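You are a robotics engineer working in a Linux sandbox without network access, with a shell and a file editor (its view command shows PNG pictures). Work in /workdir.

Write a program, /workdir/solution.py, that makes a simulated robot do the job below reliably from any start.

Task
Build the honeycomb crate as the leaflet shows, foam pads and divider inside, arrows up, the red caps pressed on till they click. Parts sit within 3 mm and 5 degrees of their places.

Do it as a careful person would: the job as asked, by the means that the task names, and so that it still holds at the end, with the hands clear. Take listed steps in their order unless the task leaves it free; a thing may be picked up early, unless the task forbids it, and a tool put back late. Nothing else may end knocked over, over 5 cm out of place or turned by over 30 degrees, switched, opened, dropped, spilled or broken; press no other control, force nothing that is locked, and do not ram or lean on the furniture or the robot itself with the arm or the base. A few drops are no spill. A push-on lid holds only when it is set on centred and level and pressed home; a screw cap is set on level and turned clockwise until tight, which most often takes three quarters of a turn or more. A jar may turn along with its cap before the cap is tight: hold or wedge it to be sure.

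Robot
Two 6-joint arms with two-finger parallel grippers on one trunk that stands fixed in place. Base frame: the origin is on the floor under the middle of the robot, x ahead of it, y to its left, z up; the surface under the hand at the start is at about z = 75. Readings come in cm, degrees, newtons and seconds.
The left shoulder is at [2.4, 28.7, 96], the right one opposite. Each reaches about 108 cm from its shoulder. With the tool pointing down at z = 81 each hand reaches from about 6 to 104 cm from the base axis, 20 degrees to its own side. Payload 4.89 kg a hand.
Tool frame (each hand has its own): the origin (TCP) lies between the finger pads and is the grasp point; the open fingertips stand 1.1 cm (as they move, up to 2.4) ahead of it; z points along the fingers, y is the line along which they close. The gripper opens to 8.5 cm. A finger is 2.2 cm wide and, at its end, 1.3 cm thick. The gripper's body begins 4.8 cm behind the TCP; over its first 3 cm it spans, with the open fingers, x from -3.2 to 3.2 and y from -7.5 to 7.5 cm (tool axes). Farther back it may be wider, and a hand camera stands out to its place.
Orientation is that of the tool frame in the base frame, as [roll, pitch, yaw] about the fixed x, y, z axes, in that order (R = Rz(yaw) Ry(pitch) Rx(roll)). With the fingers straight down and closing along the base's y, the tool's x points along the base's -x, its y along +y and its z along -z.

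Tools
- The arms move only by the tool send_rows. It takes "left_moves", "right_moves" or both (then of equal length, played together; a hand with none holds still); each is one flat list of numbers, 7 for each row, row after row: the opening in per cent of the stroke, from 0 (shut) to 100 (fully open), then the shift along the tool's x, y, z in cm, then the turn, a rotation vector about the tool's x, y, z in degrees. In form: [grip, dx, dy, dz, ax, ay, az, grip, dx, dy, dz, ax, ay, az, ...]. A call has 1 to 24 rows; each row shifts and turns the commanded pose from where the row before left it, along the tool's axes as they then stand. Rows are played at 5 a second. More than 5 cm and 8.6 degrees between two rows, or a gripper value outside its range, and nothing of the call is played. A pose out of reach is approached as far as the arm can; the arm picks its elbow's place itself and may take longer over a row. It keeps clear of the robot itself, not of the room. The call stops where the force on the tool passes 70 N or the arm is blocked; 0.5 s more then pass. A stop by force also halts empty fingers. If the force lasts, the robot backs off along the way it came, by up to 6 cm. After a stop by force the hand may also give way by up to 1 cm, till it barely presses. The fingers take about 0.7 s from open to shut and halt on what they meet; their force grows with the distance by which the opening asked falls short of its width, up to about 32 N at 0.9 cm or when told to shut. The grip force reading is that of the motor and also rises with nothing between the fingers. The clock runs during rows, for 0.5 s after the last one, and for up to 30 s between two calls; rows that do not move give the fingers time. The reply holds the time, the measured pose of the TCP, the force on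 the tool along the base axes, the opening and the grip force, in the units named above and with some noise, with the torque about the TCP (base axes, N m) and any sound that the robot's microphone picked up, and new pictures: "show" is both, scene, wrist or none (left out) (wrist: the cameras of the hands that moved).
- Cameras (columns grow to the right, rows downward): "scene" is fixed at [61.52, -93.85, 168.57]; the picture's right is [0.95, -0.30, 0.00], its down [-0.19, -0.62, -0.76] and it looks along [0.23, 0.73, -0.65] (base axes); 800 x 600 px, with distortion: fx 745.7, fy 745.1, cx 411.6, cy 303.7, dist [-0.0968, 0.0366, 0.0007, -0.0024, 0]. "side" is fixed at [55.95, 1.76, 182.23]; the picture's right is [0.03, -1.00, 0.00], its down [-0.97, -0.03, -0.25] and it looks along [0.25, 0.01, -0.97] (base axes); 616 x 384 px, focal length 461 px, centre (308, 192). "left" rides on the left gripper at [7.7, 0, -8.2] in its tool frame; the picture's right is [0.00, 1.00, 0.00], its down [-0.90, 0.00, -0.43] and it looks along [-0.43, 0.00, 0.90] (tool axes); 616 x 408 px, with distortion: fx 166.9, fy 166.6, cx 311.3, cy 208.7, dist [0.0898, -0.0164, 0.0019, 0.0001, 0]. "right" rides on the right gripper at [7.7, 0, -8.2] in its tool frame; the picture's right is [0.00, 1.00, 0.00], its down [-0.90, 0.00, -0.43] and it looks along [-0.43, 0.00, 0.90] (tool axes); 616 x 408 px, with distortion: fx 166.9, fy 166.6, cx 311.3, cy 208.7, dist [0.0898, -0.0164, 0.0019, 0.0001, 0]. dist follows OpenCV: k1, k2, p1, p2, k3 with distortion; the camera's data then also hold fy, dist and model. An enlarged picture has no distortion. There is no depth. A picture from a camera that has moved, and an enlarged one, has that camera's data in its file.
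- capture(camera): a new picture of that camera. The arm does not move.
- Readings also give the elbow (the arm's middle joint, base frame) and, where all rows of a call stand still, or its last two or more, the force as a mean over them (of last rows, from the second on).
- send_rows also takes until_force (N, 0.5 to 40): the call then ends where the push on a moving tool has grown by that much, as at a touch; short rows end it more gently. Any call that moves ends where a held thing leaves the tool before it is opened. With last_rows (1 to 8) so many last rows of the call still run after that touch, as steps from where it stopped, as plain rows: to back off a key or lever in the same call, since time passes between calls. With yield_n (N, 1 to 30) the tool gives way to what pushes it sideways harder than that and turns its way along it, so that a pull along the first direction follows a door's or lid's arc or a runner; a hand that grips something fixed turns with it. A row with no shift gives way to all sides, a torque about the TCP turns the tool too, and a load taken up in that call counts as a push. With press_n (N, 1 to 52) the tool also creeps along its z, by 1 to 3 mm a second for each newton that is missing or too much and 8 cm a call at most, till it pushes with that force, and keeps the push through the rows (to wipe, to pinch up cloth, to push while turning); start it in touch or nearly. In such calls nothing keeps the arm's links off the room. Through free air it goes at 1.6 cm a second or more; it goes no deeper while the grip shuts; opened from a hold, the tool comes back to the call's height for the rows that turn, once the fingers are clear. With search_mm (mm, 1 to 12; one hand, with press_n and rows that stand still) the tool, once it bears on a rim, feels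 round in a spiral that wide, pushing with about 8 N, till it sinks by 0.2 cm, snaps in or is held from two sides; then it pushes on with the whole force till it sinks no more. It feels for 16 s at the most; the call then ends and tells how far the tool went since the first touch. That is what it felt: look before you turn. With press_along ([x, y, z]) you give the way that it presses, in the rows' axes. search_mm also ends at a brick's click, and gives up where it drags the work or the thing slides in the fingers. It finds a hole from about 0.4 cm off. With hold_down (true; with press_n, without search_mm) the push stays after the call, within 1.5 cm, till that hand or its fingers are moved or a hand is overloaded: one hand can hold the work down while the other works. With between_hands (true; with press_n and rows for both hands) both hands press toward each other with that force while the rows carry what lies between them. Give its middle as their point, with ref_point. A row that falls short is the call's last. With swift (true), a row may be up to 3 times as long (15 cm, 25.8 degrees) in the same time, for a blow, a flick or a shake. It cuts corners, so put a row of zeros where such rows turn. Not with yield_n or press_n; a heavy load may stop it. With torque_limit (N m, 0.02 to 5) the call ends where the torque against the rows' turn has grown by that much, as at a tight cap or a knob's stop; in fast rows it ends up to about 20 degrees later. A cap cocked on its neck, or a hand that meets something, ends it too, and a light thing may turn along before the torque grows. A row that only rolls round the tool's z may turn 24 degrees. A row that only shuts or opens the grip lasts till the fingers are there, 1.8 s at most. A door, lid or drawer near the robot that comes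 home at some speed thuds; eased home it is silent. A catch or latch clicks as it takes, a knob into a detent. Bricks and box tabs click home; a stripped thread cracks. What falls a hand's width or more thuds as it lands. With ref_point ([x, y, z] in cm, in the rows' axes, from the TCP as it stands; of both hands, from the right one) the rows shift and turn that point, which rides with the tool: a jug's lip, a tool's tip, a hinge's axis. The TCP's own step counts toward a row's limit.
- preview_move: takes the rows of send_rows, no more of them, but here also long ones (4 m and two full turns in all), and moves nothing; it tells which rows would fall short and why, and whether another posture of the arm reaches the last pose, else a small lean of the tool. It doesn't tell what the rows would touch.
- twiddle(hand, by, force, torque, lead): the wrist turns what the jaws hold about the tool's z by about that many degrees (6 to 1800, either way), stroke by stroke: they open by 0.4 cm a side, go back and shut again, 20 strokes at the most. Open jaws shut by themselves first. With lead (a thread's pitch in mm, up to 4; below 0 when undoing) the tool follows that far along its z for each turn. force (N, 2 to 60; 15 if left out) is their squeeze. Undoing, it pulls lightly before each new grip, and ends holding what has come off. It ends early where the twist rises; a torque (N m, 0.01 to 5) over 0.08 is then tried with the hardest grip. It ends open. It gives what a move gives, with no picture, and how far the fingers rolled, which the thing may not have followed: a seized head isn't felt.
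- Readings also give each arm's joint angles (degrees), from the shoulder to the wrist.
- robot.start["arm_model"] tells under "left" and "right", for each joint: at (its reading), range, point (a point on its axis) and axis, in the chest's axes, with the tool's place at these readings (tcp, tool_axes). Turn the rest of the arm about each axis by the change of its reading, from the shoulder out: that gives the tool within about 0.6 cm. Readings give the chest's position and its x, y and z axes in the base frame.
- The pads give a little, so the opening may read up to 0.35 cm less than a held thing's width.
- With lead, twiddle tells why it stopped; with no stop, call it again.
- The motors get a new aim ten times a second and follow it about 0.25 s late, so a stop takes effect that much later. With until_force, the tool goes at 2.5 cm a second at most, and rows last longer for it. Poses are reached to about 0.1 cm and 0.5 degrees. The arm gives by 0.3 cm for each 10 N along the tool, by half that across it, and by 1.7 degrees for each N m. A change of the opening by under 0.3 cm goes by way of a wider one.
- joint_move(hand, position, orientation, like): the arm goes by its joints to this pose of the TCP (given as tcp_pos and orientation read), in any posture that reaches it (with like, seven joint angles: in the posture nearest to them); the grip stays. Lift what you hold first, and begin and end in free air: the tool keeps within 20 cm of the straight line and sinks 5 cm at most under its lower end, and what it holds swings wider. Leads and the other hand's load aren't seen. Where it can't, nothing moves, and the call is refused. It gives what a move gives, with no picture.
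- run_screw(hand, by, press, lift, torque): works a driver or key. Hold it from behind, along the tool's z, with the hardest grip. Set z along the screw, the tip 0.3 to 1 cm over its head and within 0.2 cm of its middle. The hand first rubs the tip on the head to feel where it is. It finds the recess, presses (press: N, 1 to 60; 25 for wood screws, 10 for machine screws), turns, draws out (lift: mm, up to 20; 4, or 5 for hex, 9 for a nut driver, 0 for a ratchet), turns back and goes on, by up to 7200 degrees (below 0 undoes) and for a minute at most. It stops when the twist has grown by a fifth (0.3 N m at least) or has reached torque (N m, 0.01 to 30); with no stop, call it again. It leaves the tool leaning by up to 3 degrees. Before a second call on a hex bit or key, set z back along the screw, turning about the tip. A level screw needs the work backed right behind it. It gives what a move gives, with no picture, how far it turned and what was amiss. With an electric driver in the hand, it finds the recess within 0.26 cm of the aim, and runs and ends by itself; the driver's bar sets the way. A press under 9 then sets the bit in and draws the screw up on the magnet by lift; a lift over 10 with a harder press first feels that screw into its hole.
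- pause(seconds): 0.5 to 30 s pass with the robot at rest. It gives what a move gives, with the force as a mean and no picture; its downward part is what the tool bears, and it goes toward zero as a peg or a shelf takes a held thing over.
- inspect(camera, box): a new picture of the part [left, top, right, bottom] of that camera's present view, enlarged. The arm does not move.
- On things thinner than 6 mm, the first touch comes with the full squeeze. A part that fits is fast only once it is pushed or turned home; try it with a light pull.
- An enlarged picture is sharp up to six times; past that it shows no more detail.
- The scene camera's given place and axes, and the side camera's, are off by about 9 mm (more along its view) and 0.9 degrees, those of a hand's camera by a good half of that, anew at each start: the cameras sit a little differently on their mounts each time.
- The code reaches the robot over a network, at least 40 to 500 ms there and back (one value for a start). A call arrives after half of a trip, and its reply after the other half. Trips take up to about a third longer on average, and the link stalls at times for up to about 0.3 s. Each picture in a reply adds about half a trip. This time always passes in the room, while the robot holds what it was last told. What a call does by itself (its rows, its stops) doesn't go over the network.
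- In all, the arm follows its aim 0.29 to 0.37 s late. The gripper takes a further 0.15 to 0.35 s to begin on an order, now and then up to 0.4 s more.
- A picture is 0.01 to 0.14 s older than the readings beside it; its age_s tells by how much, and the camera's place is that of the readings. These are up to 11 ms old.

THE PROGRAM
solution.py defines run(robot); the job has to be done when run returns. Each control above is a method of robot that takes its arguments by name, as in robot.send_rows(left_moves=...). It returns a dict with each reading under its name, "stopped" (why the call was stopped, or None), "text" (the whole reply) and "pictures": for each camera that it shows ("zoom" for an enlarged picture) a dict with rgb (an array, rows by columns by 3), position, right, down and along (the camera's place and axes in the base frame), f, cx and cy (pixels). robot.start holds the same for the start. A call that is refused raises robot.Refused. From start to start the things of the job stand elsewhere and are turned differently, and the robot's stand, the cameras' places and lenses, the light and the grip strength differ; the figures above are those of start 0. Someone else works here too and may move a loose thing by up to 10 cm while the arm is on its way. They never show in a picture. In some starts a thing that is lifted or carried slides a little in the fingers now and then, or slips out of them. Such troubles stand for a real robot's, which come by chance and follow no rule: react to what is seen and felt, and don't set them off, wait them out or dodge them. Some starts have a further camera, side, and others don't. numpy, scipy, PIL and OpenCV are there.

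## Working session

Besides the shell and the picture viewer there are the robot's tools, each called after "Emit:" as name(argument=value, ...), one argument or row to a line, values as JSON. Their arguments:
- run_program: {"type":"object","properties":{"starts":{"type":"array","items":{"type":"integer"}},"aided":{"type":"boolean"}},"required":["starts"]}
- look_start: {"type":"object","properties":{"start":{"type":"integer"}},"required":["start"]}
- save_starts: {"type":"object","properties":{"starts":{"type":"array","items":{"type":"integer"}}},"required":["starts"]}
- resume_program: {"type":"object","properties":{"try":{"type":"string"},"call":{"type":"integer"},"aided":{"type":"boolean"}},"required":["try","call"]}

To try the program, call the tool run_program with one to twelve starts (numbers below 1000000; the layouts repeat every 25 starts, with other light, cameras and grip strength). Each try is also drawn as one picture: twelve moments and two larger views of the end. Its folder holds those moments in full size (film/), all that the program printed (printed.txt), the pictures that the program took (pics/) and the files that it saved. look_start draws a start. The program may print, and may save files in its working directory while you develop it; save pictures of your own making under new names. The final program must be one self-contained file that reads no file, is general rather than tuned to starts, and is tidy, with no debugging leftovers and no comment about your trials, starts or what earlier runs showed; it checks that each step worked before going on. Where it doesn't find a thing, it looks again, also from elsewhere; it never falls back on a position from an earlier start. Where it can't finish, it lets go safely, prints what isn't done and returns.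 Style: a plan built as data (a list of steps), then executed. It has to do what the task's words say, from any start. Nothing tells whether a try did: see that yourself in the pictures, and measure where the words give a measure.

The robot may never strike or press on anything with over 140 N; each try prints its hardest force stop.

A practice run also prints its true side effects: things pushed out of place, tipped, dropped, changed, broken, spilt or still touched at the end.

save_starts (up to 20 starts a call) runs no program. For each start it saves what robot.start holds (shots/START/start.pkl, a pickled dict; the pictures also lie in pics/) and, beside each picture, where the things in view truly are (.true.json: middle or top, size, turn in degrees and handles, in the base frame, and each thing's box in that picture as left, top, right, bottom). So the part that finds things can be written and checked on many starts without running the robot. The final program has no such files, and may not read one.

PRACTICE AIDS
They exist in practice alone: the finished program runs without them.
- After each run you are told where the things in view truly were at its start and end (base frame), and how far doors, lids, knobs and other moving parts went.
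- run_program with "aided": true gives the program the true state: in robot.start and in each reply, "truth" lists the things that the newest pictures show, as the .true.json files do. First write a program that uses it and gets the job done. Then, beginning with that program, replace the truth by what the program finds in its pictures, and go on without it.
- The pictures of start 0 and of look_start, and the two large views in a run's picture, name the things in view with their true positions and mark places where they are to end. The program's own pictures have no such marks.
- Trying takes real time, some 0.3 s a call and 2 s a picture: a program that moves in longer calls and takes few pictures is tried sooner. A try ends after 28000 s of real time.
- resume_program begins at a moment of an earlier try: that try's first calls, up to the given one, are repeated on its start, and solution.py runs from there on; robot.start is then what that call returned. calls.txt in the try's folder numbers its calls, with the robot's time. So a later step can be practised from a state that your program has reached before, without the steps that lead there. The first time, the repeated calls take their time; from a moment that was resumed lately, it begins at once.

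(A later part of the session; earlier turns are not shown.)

```bash
cd /workdir; ls; ls dev runs; wc -l dev/*.py; cat dev/lib1.py
```

```text
__pycache__
dev
pics
runs
shots
solution.py
start0
summ.py
dev:
kin.py
lib0.py
lib1.py
meas1.py
mech1.py
mech2.py
mont.py
vis0.py

runs:
002_start1
004_start0
005_start0
006_start0
006_start3
007_start0
008_start0
009_start0
010_start0
011_start0
011_start1
011_start2
011_start3
011_start4
011_start5
   50 dev/kin.py
   76 dev/lib0.py
   81 dev/lib1.py
   28 dev/meas1.py
  112 dev/mech1.py
  120 dev/mech2.py
   11 dev/mont.py
   68 dev/vis0.py
  546 total
import math, pickle, re
import numpy as np
import cv2
from scipy.spatial.transform import Rotation as Rot
np.set_printoptions(precision=2,suppress=True,linewidth=160)
DOWN = np.diag([-1.0, 1.0, -1.0]); UP=np.array([0,0,1.])
def rz(a): return Rot.from_euler('z', a, degrees=True).as_matrix()
def ry(a): return Rot.from_euler('y', a, degrees=True).as_matrix()
def rx(a): return Rot.from_euler('x', a, degrees=True).as_matrix()
def vec(*a): return np.array(a,float)
CAMP = np.array([7.7,0,-8.2])
def tip(w): return 2.4-5.7+math.sqrt(5.7**2-(w/2-.6)**2)
class Hand:
    def __init__(s,W,h):
        s.W=W; s.h=h; s.cR=s.R; s.g=min(100,s.width/.085)
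    @property
    def p(s): return np.array(s.W.last[s.h+'_tcp_pos'])
    @property
    def R(s): return Rot.from_euler('xyz', s.W.last[s.h+'_orientation'], degrees=True).as_matrix()
    @property
    def width(s): return s.W.last[s.h+'_width']
    @property
    def F(s): return np.array(s.W.last[s.h+'_ft_force'])
    @property
    def M(s): return np.array(s.W.last[s.h+'_moment'])
    def send(s,rows,**kw):
        while rows:
            part,rows=rows[:24],rows[24:]
            r=s.W.last=s.W.r.send_rows(**{s.h+'_moves':[float(v) for x in part for v in x]},**kw)
            s.W.n+=1
            for l in r['text'].split('\n'):
                if not re.match(r'(left_|right_|chest|clock|(left|right) joints allow|stops so far|truth)',l): print('   #',s.W.n,l[:200])
            if r['stopped']:
                s.cR=s.R; return False
        return True
    def path(s,pts,step=4.0,turn=7.5,**kw):
        p=s.p; rows=[]
        for q,R in pts:
            q=np.array(q,float); R=s.cR if R is None else R
            rv=Rot.from_matrix(s.cR.T@R).as_rotvec(degrees=True)
            n=max(1,int(math.ceil(max(np.linalg.norm(q-p)/step,np.linalg.norm(rv)/turn))))
            Q=s.cR
            for i in range(n):
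                rows.append([s.g,*(Q.T@(q-p)/n),*(rv/n)]); Q=Q@Rot.from_rotvec(rv/n,degrees=True).as_matrix()
            p=q; s.cR=R
        return s.send(rows,**kw)
    def go(s,p,R=None,w=None,**kw):
        if w is not None: s.g=min(100,w/.085)
        return s.path([(p,R)],**kw)
    def settle(s,P,t=np.zeros(3),tol=.06,n=4):
        for i in range(n):
            e=P-(s.p+s.R@t)
            if np.abs(e).max()<tol: break
            s.go(s.p+e)
        return P-(s.p+s.R@t)
    def grip(s,w):
        s.g=min(100,w/.085); s.send([[s.g,0,0,0,0,0,0]])
    def zoom(s,pts,name,margin=4):
        c = s.p + s.R@CAMP
        A = (s.R @ np.array([[0,1,0],[-0.9029,0,-0.43],[-0.43,0,0.9029]]).T).T
        q = (np.array(pts,float)-c)@A.T
        uv,_ = cv2.projectPoints(q, np.zeros(3), np.zeros(3), np.array([[166.9,0,311.3],[0,166.6,208.7],[0,0,1]]), np.array([0.0898,-0.0164,0.0019,0.0001,0]))
        uv = uv[:,0]
        lo = np.maximum(uv.min(0)-margin,0); hi=np.minimum(uv.max(0)+margin,[616,408])
        r=s.W.r.inspect(camera=s.h,box=[int(lo[0]),int(lo[1]),int(hi[0]),int(hi[1])]); s.W.n+=1
        s.W.save(name,r['pictures']['zoom']); return r
class World:
    def __init__(s,r):
        s.r=r; s.last=r.start; s.n=0; s.L=Hand(s,'left'); s.Rr=Hand(s,'right')
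    def save(s, name, pic):
        cv2.imwrite(name+'.png', pic['rgb'][:, :, ::-1])
        pickle.dump({'pic':pic, 'state':{k:v for k,v in s.last.items() if k!='pictures'}}, open(name+'.pkl','wb'))
    def truth(s,name=None,near=None,cam='side'):
        r=s.r.capture(camera=cam); s.n+=1
        t=r['truth']; t=t['things'] if isinstance(t,dict) else t
        t=[x for x in t if name is None or x['name']==name]
        if near is not None: t.sort(key=lambda x:np.linalg.norm(np.array(x['centre'])-near))
        return t
def brief(t): return (t['name'],t['centre'],t['yaw'],t['tilt'])
def cube(c, d):
    return [np.array(c)+np.array(d)*[a,b_,c_]/2 for a in (-1,1) for b_ in (-1,1) for c_ in (-1,1)]
```

```bash
cd /workdir; cat dev/mech2.py; cat dev/kin.py
```

```text
C=vec(75.2,4.0,80.3)
def lean(az,tilt,flip=False):
    return rz(az)@ry(-tilt)@(rz(180) if flip else np.eye(3))@DOWN
def chk(W,H,name,to,Ro,c,tag):
    ex=H.p+H.R@(to+Ro@np.array(c)); t=W.truth(name,ex,H.h)
    print('CHK',tag,name,W.last['clock'],'w',H.width,(np.array(t[0]['centre'])-ex,t[0]['tilt']) if t else None)
def before(W,H,name,c):
    t=W.truth(name,c,H.h); d=np.array(t[0]['centre'])-c if t else None
    if d is None or np.abs(d[:2]).max()>.25: print('MOVED',name,c,d,W.last['clock'])
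def report(W,H,name,near):
    return
    t=W.truth(name,near,H.h)
    print('   truth',brief(t[0]) if t else None)
def pad(W,i,side):
    H=W.L
    t=sorted(W.truth('foam pad'),key=lambda t:(t['centre'][2]>78,t['centre'][0]))[0]
    c=np.array(t['centre']); yaw=t['yaw']+90
    tilt=0 if c[0]<93 else 0
    R=rz(yaw)@rz(90)@DOWN
    if c[0]>94: R=rz(yaw)@ry(-12)@rz(90)@DOWN
    g=c+UP*(-0.05)-R[:,2]*tip(4.8)
    H.path([((g[0]-3,g[1],92),R),(g+UP*4,R)]); H.grip(7); H.settle(g+UP*2); before(W,H,'foam pad',c); H.go(g); H.grip(0)
    print('pad width',H.width,H.F)
    Ro=H.R.T@rz(yaw); to=H.R.T@(c-H.p)
    H.go(g+UP*9); chk(W,H,'foam pad',to,Ro,[0,0,0],'up'); report(W,H,'foam pad',H.p); pass
    T=C+vec(side*3.7,0,1.0); R=Ro.T
    H.go(T+UP*4-R@to,R); H.zoom(cube(T+UP*2,[8,20,6]),f'pad{i}_hold'); H.settle(T+UP*1,to); chk(W,H,'foam pad',to,Ro,[0,0,0],'there'); H.go(H.p-UP*.65,until_force=6); print(' placed',H.p+H.R@to-T,H.F)
    H.grip(6); H.go(H.p+UP*10); report(W,H,'foam pad',T)
def post(W,i,y,sx,sy):
    H=W.Rr; R=lean(90,28)
    foot=vec(90,y,75.8); g=foot+vec(-sx*.55,0,8.2)-R[:,2]*.45
    H.go(g+UP*9,R,w=5); H.settle(g+UP*4.5); before(W,H,'corner post',foot+vec(-sx*.55,-sy*.55,6.35)); H.zoom(cube(foot+UP*6,[6,4,13]),f'post{i}_pre'); H.go(g); e=H.settle(g); H.grip(0)
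    print('post',i,'width',H.width,e,H.F,H.M)
    to=H.R.T@(foot-H.p); Ro=H.R.T
    H.zoom(cube(foot+UP*6,[6,4,13]),f'post{i}_grip')
    H.go(H.p+UP*3,step=1); chk(W,H,'corner post',to,Ro,[-sx*.55,-sy*.55,6.35],'up')
    T=C+vec(sx*7.2,sy*10.5,0); R=Ro.T
    H.path([(g+UP*13.5,R),(vec(T[0],min(T[1],0),89.3)-R@to,R),(T+UP*3.5-R@to,R)])
    e=H.settle(T+UP*2.7,to); chk(W,H,'corner post',to,Ro,[-sx*.55,-sy*.55,6.35],'there'); H.zoom(cube(T+UP*7,[6,4,15]),f'post{i}_hold'); report(W,H,'corner post',H.p); pass
    H.go(T+UP*1.7-H.R@to,until_force=10); print(' in',H.p+H.R@to-T,H.F,H.M)
    H.go(T-UP*.3-H.R@to,until_force=10); print(' home',H.p+H.R@to-T,H.F,H.M)
    H.grip(5); H.go(H.p+vec(0,-1,6)); H.zoom(cube(T+UP*7,[6,4,15]),f'post{i}_done'); report(W,H,'corner post',T+UP*6)
    H.go(vec(T[0],-8,99))
def board(W,i,name,x,L,Ht,T,yaw,tilt):
    H=W.Rr; R=lean(90,tilt)
    foot=vec(x,-24.5,75.8); g=foot+UP*(Ht-{0:1.6,1:2.5,2:4.5,3:2.5,4:4.5}[i])-R[:,2]*2.35
    H.path([((H.p[0],H.p[1],101),None),((g[0],g[1],98),R)]); H.go(vec(g[0],g[1],89.5),R,w=2.0); H.settle(vec(g[0],g[1],88.8)); H.go(g,until_force=8); e=H.settle(g); H.grip(0)
    print(name,i,'width',H.width,e,H.F,H.M)
    to=H.R.T@(foot-H.p); Ro=H.R.T
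    H.zoom(cube(foot+UP*Ht,[4,L,2]),f'board{i}_grip')
    H.go(H.p+UP*3,step=1); chk(W,H,name,to,Ro,[0,0,Ht/2],'up')
    Rw=rz(yaw); R=Rw@Ro.T
    top=1.25 if name=='white divider' else 9.95
    H.path([(vec(x,-24.5,93.8)-Ro.T@to,Ro.T),(vec(T[0],T[1],93.8)-R@to,R)])
    H.go(T+UP*(top+.6)-R@to)
    e=H.settle(T+UP*(top+.4),to); chk(W,H,name,to,Ro,[0,0,Ht/2],'there'); H.zoom(cube(T+UP*(top+Ht),Rw@vec(4,L,2)),f'board{i}_hold'); report(W,H,name,H.p); pass
    W.L.zoom(cube(T+UP*(top+3),[22,22,14]),f'board{i}_other')
    ax=Rw@vec(0,1,0)
    if name!='white divider':
        R2=Rw@rx(-2.2)@Ro.T
        H.go(T+UP*(top+.6)-ax*.3-R2@to,R2); H.settle(T+UP*(top+.6)-ax*.3,to)
        H.go(T+UP*(top+.0)-ax*.3-H.R@to,until_force=6);print(' corner',H.p+H.R@to-T,H.F,H.M)
        H.go(T+UP*(top+.0)+ax*.1-H.R@to);print(' side',H.p+H.R@to-T,H.F,H.M)
        H.go(T+UP*(top-1)+ax*.1-H.R@to,until_force=6);print(' both',H.p+H.R@to-T,H.F,H.M)
        H.go(T+UP*(top-1.5)-R@to,R,until_force=8);print(' level',H.p+H.R@to-T,H.F,H.M)
        for z in (6,3,1):
            H.go(T+UP*z-H.R@to,until_force=10); print(' in',H.p+H.R@to-T,H.F,H.M)
    H.go(T-UP*.3-H.R@to,until_force=10); print(' home',H.p+H.R@to-T,H.F,H.M)
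    H.grip(2.4); H.go(H.p+UP*8); report(W,H,name,T+UP*5)
def lid(W):
    H=W.L; t=W.truth('crate lid')[0]; c=np.array(t['centre']); yaw=t['yaw']+90
    R=rz(yaw)@lean(90,10); foot=vec(c[0],c[1],75); g=foot+UP*2.1-R[:,2]*tip(4)
    H.go(g+UP*12,R,w=6.5); H.go(g+UP*4); H.settle(g+UP*3); before(W,H,'crate lid',c); H.go(g); H.grip(0); print('lid',H.width,H.F,H.M)
    to=H.R.T@(foot-H.p); Ro=H.R.T@rz(yaw); R=Ro.T; T=C+UP*9.95
    H.zoom(cube(foot+UP*1.5,[19,25,0]),'lid_grip')
    H.path([(g+UP*20,None),(T+UP*4.5-R@to,R)]); H.settle(T+UP*3.1,to); chk(W,H,'crate lid',to,Ro,[0,0,2.25],'there'); H.zoom(cube(T+UP*4.5,[19,25,0]),'lid_hold'); report(W,H,'crate lid',T); pass
    H.go(T+UP*2-H.R@to,until_force=8); print(' in',H.p+H.R@to-T,H.F,H.M)
    H.go(T-UP*.3-H.R@to,until_force=10); print(' home',H.p+H.R@to-T,H.F,H.M)
    H.grip(6); H.go(H.p+UP*8); report(W,H,'crate lid',T)
def takecap(W,H,c,tilt=15):
    az=math.degrees(math.atan2(c[1]-(42 if H.h=='left' else -42),c[0]-6))
    R=lean(az,tilt); foot=vec(c[0],c[1],75); g=foot+UP*(.25+1.1*math.sin(math.radians(tilt)))-R[:,2]*tip(2.8)
    H.go(g+UP*8,R,w=4.5); H.settle(g+UP*2.5); before(W,H,'corner cap',np.array(c)); H.go(g); H.settle(g); H.grip(0); print('cap',H.width,H.F,H.M)
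    return H.R.T@(foot-H.p),H.R.T,az
def stage(W):
    H=W.L
    caps=sorted(W.truth('corner cap'),key=lambda t:-t['centre'][1])
    for i,t in enumerate(caps):
        to,Ro,az=takecap(W,H,t['centre'],22)
        T=vec(88+5*(i%2),34-6*(i//2),75); R=rz(-az-8)@Ro.T
        H.path([(H.p+UP*7,None),(T+UP*7-R@to,R),(T+UP*.6-R@to,R)]); chk(W,H,'corner cap',to,Ro,[0,0,.9],'staged'); H.go(T-UP*.3-H.R@to,until_force=4); H.grip(4.5); H.go(H.p+UP*10)
def cap(W,i,sx,sy):
    H=W.L
    t=sorted(W.truth('corner cap'),key=lambda t:(t['centre'][2]>80,t['centre'][1]))[0]
    H.go(vec(t['centre'][0]-3,t['centre'][1]+2,99))
    to,Ro,az=takecap(W,H,t['centre'],14)
    T=C+vec(sx*7.2,sy*10.5,11.45); R=rz(math.degrees(math.atan2(T[1]-42,T[0]-6))-az)@Ro.T
    H.zoom(cube(H.p+H.R@to+UP,[4,4,2]),f'cap{i}_grip')
    H.path([(H.p+UP*21,None),(T+UP*4-R@to,R)]); H.settle(T+UP*1.6,to); chk(W,H,'corner cap',to,Ro,[0,0,.9],'there'); H.zoom(cube(T+UP*2,[5,5,4]),f'cap{i}_hold'); report(W,H,'corner cap',T); pass
    for f in (10,):
        H.go(T-UP*.3-H.R@to,until_force=f); print(' press',H.p+H.R@to-T,H.F,H.M); report(W,H,'corner cap',T)
    H.grip(4.5); H.go(H.p+UP*6); H.zoom(cube(T+UP*1,[5,5,4]),f'cap{i}_done'); report(W,H,'corner cap',T)
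Hand.zoom=lambda *a,**k:None
def run(robot):
    W=World(robot)
    W.Rr.go(vec(55,-35,105),DOWN)
    pad(W,0,1); pad(W,1,-1)
    stage(W)
    W.L.path([(vec(75,28,100),None),(vec(58,30,100),lean(-50,35))])
    W.Rr.go(vec(80,-30,100),lean(90,28))
    for i,a in enumerate(((-30.5,1,1),(-25.5,1,-1),(-20.5,-1,-1),(-15.5,-1,1))): post(W,i,*a)
    board(W,0,'white divider',73,19.6,8.5,C,0,0)
    board(W,1,'long wall',79.6,18.9,9.95,C+vec(7.2,0,0),0,20)
    board(W,2,'long wall',76.3,18.9,9.95,C+vec(-7.2,0,0),0,10)
    board(W,3,'short wall',69.7,12.3,9.95,C+vec(0,10.5,0),-90,20)
    board(W,4,'short wall',66.4,12.3,9.95,C+vec(0,-10.5,0),-90,10)
    W.Rr.path([(W.Rr.p+UP*4,None),(vec(55,-35,105),DOWN)])
    lid(W)
    for i,a in enumerate(((1,-1),(-1,-1),(-1,1),(1,1))): cap(W,i,*a)
    W.L.go(vec(55,25,105),DOWN)
import pickle, numpy as np
from scipy.spatial.transform import Rotation as Rot
import sys; sys.path.insert(0,'dev')
from lib0 import *
class Arm:
    def __init__(s, start, h):
        m = start['arm_model'][h]
        idx=[0,1,3,4,5,6]
        s.q0=np.array(m['at'])[idx]; s.rng=np.array(m['range'])[idx]
        c=np.array(start['chest position'])
        s.pt=np.array(m['point'])[idx]+c; s.ax=np.array(m['axis'])[idx]; s.ax/=np.linalg.norm(s.ax,axis=1)[:,None]
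        s.p0=np.array(m['tcp'])+c; s.R0=np.array(m['tool_axes']).T
    def fk(s,q):
        R=np.eye(3); t=np.zeros(3); pts=[];axs=[]
        for i in range(6):
            pts.append(R@s.pt[i]+t); axs.append(R@s.ax[i])
            Q=Rot.from_rotvec(s.ax[i]*(q[i]-s.q0[i]),degrees=True).as_matrix()
            t=t+R@(s.pt[i]-Q@s.pt[i]); R=R@Q
        return R@s.p0+t,R@s.R0,np.array(pts),np.array(axs)
    def ik(s,p,R,q=None):
        q=(s.q0 if q is None else q).copy()
        for it in range(80):
            p1,R1,pts,axs=s.fk(q)
            e=np.r_[p-p1,30*Rot.from_matrix(R@R1.T).as_rotvec()]
            if np.linalg.norm(e)<0.01: break
            J=np.vstack([np.cross(axs,p1-pts).T,30*axs.T])
            d=np.degrees(np.linalg.solve(J.T@J+4*np.eye(6),J.T@e))
            d*=min(1,15/np.abs(d).max())
            q=np.clip(q+d,s.rng[:,0],s.rng[:,1])
        return q,np.linalg.norm(e)
if __name__=='__main__':
    np.set_printoptions(precision=2,suppress=True,linewidth=150)
    for st in (0,1,2):
        d=pickle.load(open(f'shots/{st}/start.pkl','rb'))
        for h in ('left','right'):
            a=Arm(d,h)
            p,R,pts,axs=a.fk(np.array([0,0,90,90,90,0.]))
            print(st,h,p,'\n',pts.tolist() if 0 else pts.ravel(),'\n',axs.ravel())
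    d=pickle.load(open(f'shots/0/start.pkl','rb'))
    a=Arm(d,'right')
    print(a.fk(np.array([2.6, 68.5, 1.7, 70.2, 89.9, 2.6]))[0], [91.72, -24.6, 100.69])
    def t(name,p,R):
        q,e=a.ik(np.array(p,float),R); print(name,p,q,round(e,2))
    for tilt in (0,10,20,30,40):
        print('tilt',tilt)
        for nm,p in (('post1',(90,-15.5,86)),('post1 up',(90,-15.5,96)),('far left',(82.2,15.5,94)),('near left',(67.8,15.5,94))):
            t(nm+' tx',p,rx(tilt)@rz(90)@DOWN)
            t(nm+' ty',p,ry(-tilt)@DOWN)
        t('long far',(82.2,5,100),rx(tilt)@rz(90)@DOWN)
        t('short left',(75,15.5,100),ry(-tilt)@DOWN)
```

View /workdir/start0/pics/000_scene.png

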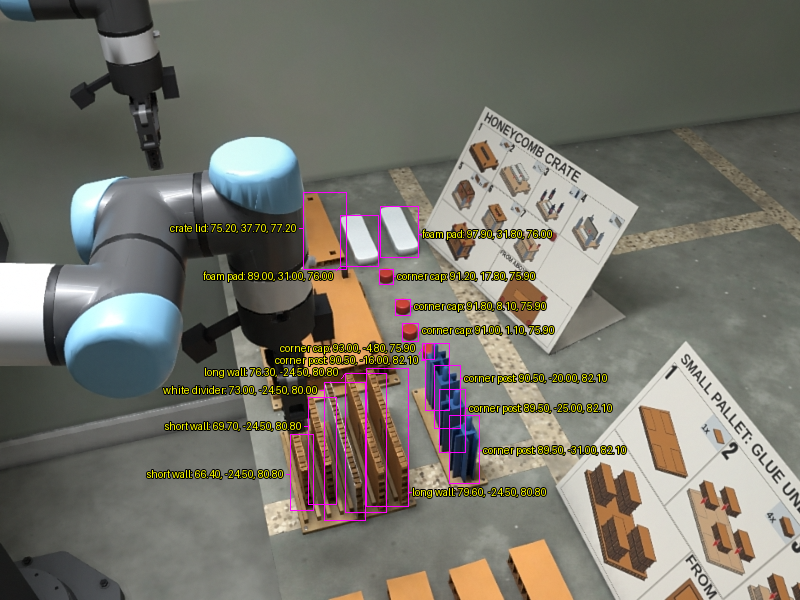

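```bash
cd /workdir; cat dev/vis0.py; cat dev/mont.py; ls runs/010_start0 runs/007_start0 runs/005_start0 runs/006_start0 | head -200; cat shots/0/pics/000_side.true.json | head -c 2500
```

```text
import pickle, sys, numpy as np, cv2
from scipy.spatial.transform import Rotation as Rot
from scipy.optimize import least_squares
from scipy.ndimage import gaussian_filter1d
np.set_printoptions(precision=3,suppress=True,linewidth=160)
CAMP=np.array([7.7,0,-8.2]); CAMR=np.array([[0,1,0],[-0.9029,0,-0.43],[-0.43,0,0.9029]]).T
CAMR=Rot.from_matrix(CAMR).as_matrix()
class V:
    def __init__(s,f,h):
        d=pickle.load(open(f,'rb')); s.h=h; s.pic=d['pic']; st=d['state']; s.st=st
        s.p=np.array(st[h+'_tcp_pos']); s.R=Rot.from_euler('xyz',st[h+'_orientation'],degrees=True).as_matrix()
        s.rgb=s.pic['rgb']; s.lab=cv2.cvtColor(s.rgb.astype(np.float32)/255,cv2.COLOR_RGB2Lab)
        s.f,s.c=s.pic['f'],np.array([s.pic['cx'],s.pic['cy']])
    def cam(s,m):
        return s.p+s.R@(CAMP+m[:3]), s.R@CAMR@Rot.from_rotvec(m[3:6],degrees=True).as_matrix()
    def proj(s,P,m):
        c,A=s.cam(m); q=(P-c)@A
        return q[...,:2]/q[...,2:]*s.f+s.c
    def ray(s,uv,m):
        c,A=s.cam(m); d=A@np.r_[(np.array(uv)-s.c)/s.f,1]; return c,d/np.linalg.norm(d)
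def prof(img,uv,n,r,step=0.5):
    t=np.arange(-r,r+1e-6,step); tg=np.c_[-n[:,1],n[:,0]]
    acc=0
    for k in (-2,-1,0,1,2):
        q=(uv[:,None]+n[:,None]*t[None,:,None]+tg[:,None]*k).astype(np.float32)
        acc=acc+cv2.remap(img,q[...,0],q[...,1],cv2.INTER_LINEAR,borderMode=cv2.BORDER_REPLICATE)
    return t,acc/5
def deckpts(b,N=40):
    x,y,z,yaw,W,L=b
    t=np.linspace(-.95,.95,N); P=[];O=[]
    for s in (-1,1):
        P+= [np.c_[np.full(N,s*W/2),t*L/2,0*t],np.c_[t*W/2,np.full(N,s*L/2),0*t]]
        O+= [np.tile([s,0,0],(N,1)),np.tile([0,s,0],(N,1))]
    R=Rot.from_euler('z',yaw,degrees=True).as_matrix()
    return np.vstack(P)@R.T+[x,y,z],np.vstack(O)@R.T
def measure(v,m,b,r):
    P,O=deckpts(b); T=np.cross(O,[0,0,1])
    uv=v.proj(P,m); t=v.proj(P+.1*T,m)-uv; t/=np.linalg.norm(t,axis=1)[:,None]; n=np.c_[-t[:,1],t[:,0]]
    n*=np.sign(((v.proj(P+.1*O,m)-uv)*n).sum(1))[:,None]
    ts,pr=prof(v.lab,uv,n,r)
    g=np.linalg.norm(gaussian_filter1d(pr,2,axis=1,order=1),axis=2)*2
    off=np.full(len(P),np.nan)
    H,W=v.rgb.shape[:2]
    for i in range(len(P)):
        if not(3<uv[i,0]<W-3 and 3<uv[i,1]<H-3): continue
        if pr[i,0,2]<20 or pr[i,0,1]<5: continue
        pk=[k for k in range(1,len(ts)-1) if g[i,k]>=g[i,k-1] and g[i,k]>g[i,k+1] and g[i,k]>max(2.0,.35*g[i].max())]
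        if pk:
            k=pk[0]; off[i]=ts[k]+.25*(g[i,k-1]-g[i,k+1])/(g[i,k-1]-2*g[i,k]+g[i,k+1])
    ok=np.isfinite(off)
    return ok,uv+n*off[:,None],n
def calib(views,b0=(75,5,80,0,18.4,25),fix=False,verbose=True):
    x=np.r_[np.zeros(12),b0]
    M=lambda x,v:x[:6] if v.h=='left' else x[6:12]
    for r in (40,25,12,6,4,4):
        ms=[measure(v,M(x,v),x[12:],r) for v in views]
        def res(x,each=False):
            P,_=deckpts(x[12:])
            o=[((v.proj(P,M(x,v))-q)*n).sum(1)[ok] for v,(ok,q,n) in zip(views,ms)]
            return o if each else np.concatenate(o+[x[:12]*.1]+([(x[16:]-b0[4:])*1000] if fix else []))
        x=least_squares(res,x,loss='cauchy',f_scale=max(.4,r/8)).x
    if verbose:
        print(x[:6],x[6:12],x[12:]); print([ (len(o),round(float(np.median(np.abs(o))),2)) for o in res(x,True)])
    return x
if __name__=='__main__':
    for s in (0,3):
        vs=[V(f'runs/006_start{s}/cal_{h}{i}.pkl',h) for h in ('left','right') for i in range(6)]
        calib(vs); calib(vs[:6]); calib(vs[6:]); calib(vs[:3]+vs[6:9]);calib(vs[3:6]+vs[9:])
import sys,cv2,numpy as np
out=sys.argv[1]; nc=int(sys.argv[2]); sc=float(sys.argv[3]); fs=sys.argv[4:]
ims=[cv2.imread(f) for f in fs]
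ims=[cv2.resize(i,None,fx=sc,fy=sc,interpolation=cv2.INTER_AREA if sc<1 else cv2.INTER_CUBIC) for i in ims]
h=max(i.shape[0] for i in ims); w=max(i.shape[1] for i in ims)
c=np.zeros(((len(ims)+nc-1)//nc*h,nc*w,3),np.uint8)
for k,i in enumerate(ims):
    y,x=k//nc*h,k%nc*w
    c[y:y+i.shape[0],x:x+i.shape[1]]=i
    cv2.putText(c,fs[k].split('/')[-1][:-4],(x+4,y+14),0,.5,(0,255,0),1)
cv2.imwrite(out,c)
runs/005_start0:
base_scene.pkl
base_scene.png
calls.txt
caps_scene.pkl
caps_scene.png
film
film.png
leaf0.pkl
leaf0.png
leaf1.pkl
leaf1.png
leaf2.pkl
leaf2.png
leaf3.pkl
leaf3.png
leaf4.pkl
leaf4.png
leaf5.pkl
leaf5.png
leaf6.pkl
leaf6.png
leaf7.pkl
leaf7.png
leaf8.pkl
leaf8.png
leaf_left.pkl
leaf_left.png
leafs0.pkl
leafs0.png
leafs1.pkl
leafs1.png
leafs2.pkl
leafs2.png
leafs3.pkl
leafs3.png
leafs4.pkl
leafs4.png
lid_scene.pkl
lid_scene.png
m.png
m2.png
pics
printed.txt
solution.py

runs/006_start0:
cal_left0.pkl
cal_left0.png
cal_left1.pkl
cal_left1.png
cal_left2.pkl
cal_left2.png
cal_left3.pkl
cal_left3.png
cal_left4.pkl
cal_left4.png
cal_left5.pkl
cal_left5.png
cal_right0.pkl
cal_right0.png
cal_right1.pkl
cal_right1.png
cal_right2.pkl
cal_right2.png
cal_right3.pkl
cal_right3.png
cal_right4.pkl
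cal_right4.png
cal_right5.pkl
cal_right5.png
calls.txt
film
film.png
m.png
pics
printed.txt
solution.py

runs/007_start0:
calls.txt
film
film.png
grip0.pkl
grip0.png
grip100.pkl
grip100.png
grip25.pkl
grip25.png
grip60.pkl
grip60.png
gripside.pkl
gripside.png
lid_a.pkl
lid_a.png
lid_b.pkl
lid_b.png
lid_hole.pkl
lid_hole.png
m.png
m2.png
pad_a.pkl
pad_a.png
peg_a.pkl
peg_a.png
peg_b.pkl
peg_b.png
pics
post_a.pkl
post_a.png
post_b.pkl
post_b.png
post_c.pkl
post_c.png
printed.txt
rack_a.pkl
rack_a.png
rack_full.pkl
rack_full.png
rail_a.pkl
rail_a.png
rail_b.pkl
rail_b.png
solution.py

runs/010_start0:
board0_grip.pkl
board0_grip.png
board0_hold.pkl
board0_hold.png
board0_other.pkl
board0_other.png
board1_grip.pkl
board1_grip.png
board1_hold.pkl
board1_hold.png
board1_other.pkl
board1_other.png
board2_grip.pkl
board2_grip.png
board2_hold.pkl
board2_hold.png
board2_other.pkl
board2_other.png
board3_grip.pkl
board3_grip.png
board3_hold.pkl
board3_hold.png
board3_other.pkl
board3_other.png
board4_grip.pkl
board4_grip.png
board4_hold.pkl
board4_hold.png
board4_other.pkl
board4_other.png
calls.txt
cap0_done.pkl
cap0_done.png
cap0_grip.pkl
cap0_grip.png
cap0_hold.pkl
cap0_hold.png
cap1_done.pkl
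cap1_done.png
cap1_grip.pkl
cap1_grip.png
cap1_hold.pkl
cap1_hold.png
cap2_done.pkl
cap2_done.png
cap2_grip.pkl
cap2_grip.png
cap2_hold.pkl
cap2_hold.png
cap3_done.pkl
cap3_done.png
cap3_grip.pkl
cap3_grip.png
cap3_hold.pkl
cap3_hold.png
film
film.png
lid_grip.pkl
lid_grip.png
lid_hold.pkl
lid_hold.png
m.png
pad0_hold.pkl
pad0_hold.png
pad1_hold.pkl
pad1_hold.png
pics
post0_done.pkl
post0_done.png
post0_grip.pkl
post0_grip.png
post0_hold.pkl
post0_hold.png
post0_pre.pkl
{"time_s": 0.0, "things": [{"name": "corner post", "centre": [90.5, -16.0, 82.1], "size": [3.1, 3.1, 12.7], "yaw": -90.0, "tilt": 0, "foot_top_z": [75.8, 88.5], "box": [376, 141, 396, 167]}, {"name": "corner post", "centre": [90.5, -20.0, 82.1], "size": [3.1, 3.1, 12.7], "yaw": 0.0, "tilt": 0, "foot_top_z": [75.8, 88.5], "box": [392, 141, 414, 168]}, {"name": "corner post", "centre": [89.5, -25.0, 82.1], "size": [3.1, 3.1, 12.7], "yaw": 90.0, "tilt": 0, "foot_top_z": [75.8, 88.5], "box": [413, 145, 437, 173]}, {"name": "corner post", "centre": [89.5, -31.0, 82.1], "size": [3.1, 3.1, 12.7], "yaw": 180.0, "tilt": 0, "foot_top_z": [75.8, 88.5], "box": [438, 146, 465, 174]}, {"name": "short wall", "centre": [66.4, -24.5, 80.8], "size": [12.3, 1.0, 10.0], "yaw": -90.0, "tilt": 0, "foot_top_z": [75.8, 85.7], "box": [394, 255, 461, 266]}, {"name": "short wall", "centre": [69.7, -24.5, 80.8], "size": [12.3, 1.0, 10.0], "yaw": -90.0, "tilt": 0, "foot_top_z": [75.8, 85.7], "box": [393, 239, 460, 251]}, {"name": "white divider", "centre": [73.0, -24.5, 80.0], "size": [19.6, 1.0, 8.5], "yaw": -90.0, "tilt": 0, "foot_top_z": [75.8, 84.3], "box": [377, 225, 475, 238]}, {"name": "long wall", "centre": [76.3, -24.5, 80.8], "size": [18.9, 1.0, 10.0], "yaw": -90.0, "tilt": 0, "foot_top_z": [75.8, 85.7], "box": [379, 208, 474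, 224]}, {"name": "long wall", "centre": [79.6, -24.5, 80.8], "size": [18.9, 1.0, 10.0], "yaw": -90.0, "tilt": 0, "foot_top_z": [75.8, 85.7], "box": [379, 193, 473, 210]}, {"name": "foam pad", "centre": [89.0, 31.0, 76.0], "size": [16.0, 4.8, 2.0], "yaw": -90.0, "tilt": 0, "foot_top_z": [75.0, 77.0], "box": [152, 150, 221, 173]}, {"name": "foam pad", "centre": [97.9, 31.8, 76.0], "size": [16.0, 4.8, 2.0], "yaw": -91.0, "tilt": 0, "foot_top_z": [75.0, 77.0], "box": [153, 115, 220, 139]}, {"name": "crate lid", "centre": [75.2, 37.7, 77.2], "size": [25.0, 18.4, 4.5], "yaw": -89.0, "tilt": 0, "foot_top_z": [75.0, 79.5], "box": [94, 178, 209, 257]}, {"name": "corner cap", "centre": [91.2, 17.8, 75.9], "size": [2.8, 2.8, 1.8], "yaw": -25.0, "tilt": 0, "foot_top_z": [75.0, 76.8], "box": [236, 148, 248, 161]}, {"name": "corner cap", "centre": [91.8, 8.1, 75.9], "size": [2.8, 2.8, 1.8], "yaw": -12.0, "tilt": 0, "foot_top_z": [75.0, 76.8], "box": [277, 147, 288, 160]}, {"name": "corner cap", "centre": [91.0, 1.1, 75.9], "size": [2.8, 2.8, 1.8], "yaw": 27.0, "tilt": 0, "foot_top_z": [75.0, 76.8], "box": [305, 151, 317, 164]}, {"name": "corner cap", "centre": [93.0,
```

View /workdir/shots/0/pics/000_left.png

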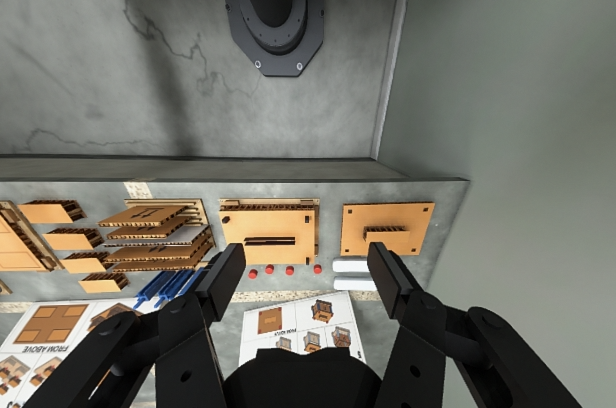

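View /workdir/shots/0/pics/000_side.png

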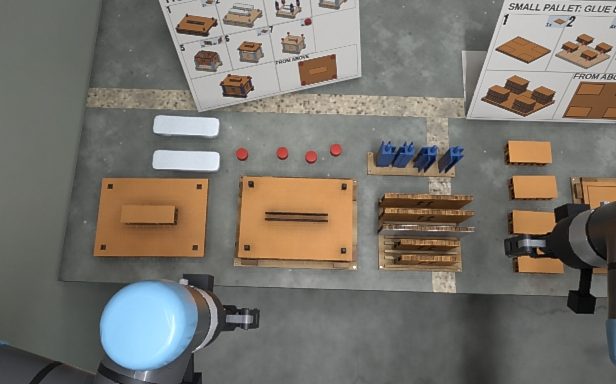

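```bash
cd /workdir; python3 dev/mont.py /tmp/m1.png 5 0.55 $(for i in $(seq 0 24); do echo shots/$i/pics/000_left.png; done); python3 dev/mont.py /tmp/m2.png 4 0.7 runs/010_start0/{pad0_hold,post0_pre,post0_grip,post0_hold,post0_done,board0_grip,board0_hold,board1_hold,board3_hold,board3_other,lid_grip,lid_hold,cap0_grip,cap0_hold,cap0_done,board1_other}.png
```

```text
(no output)
```

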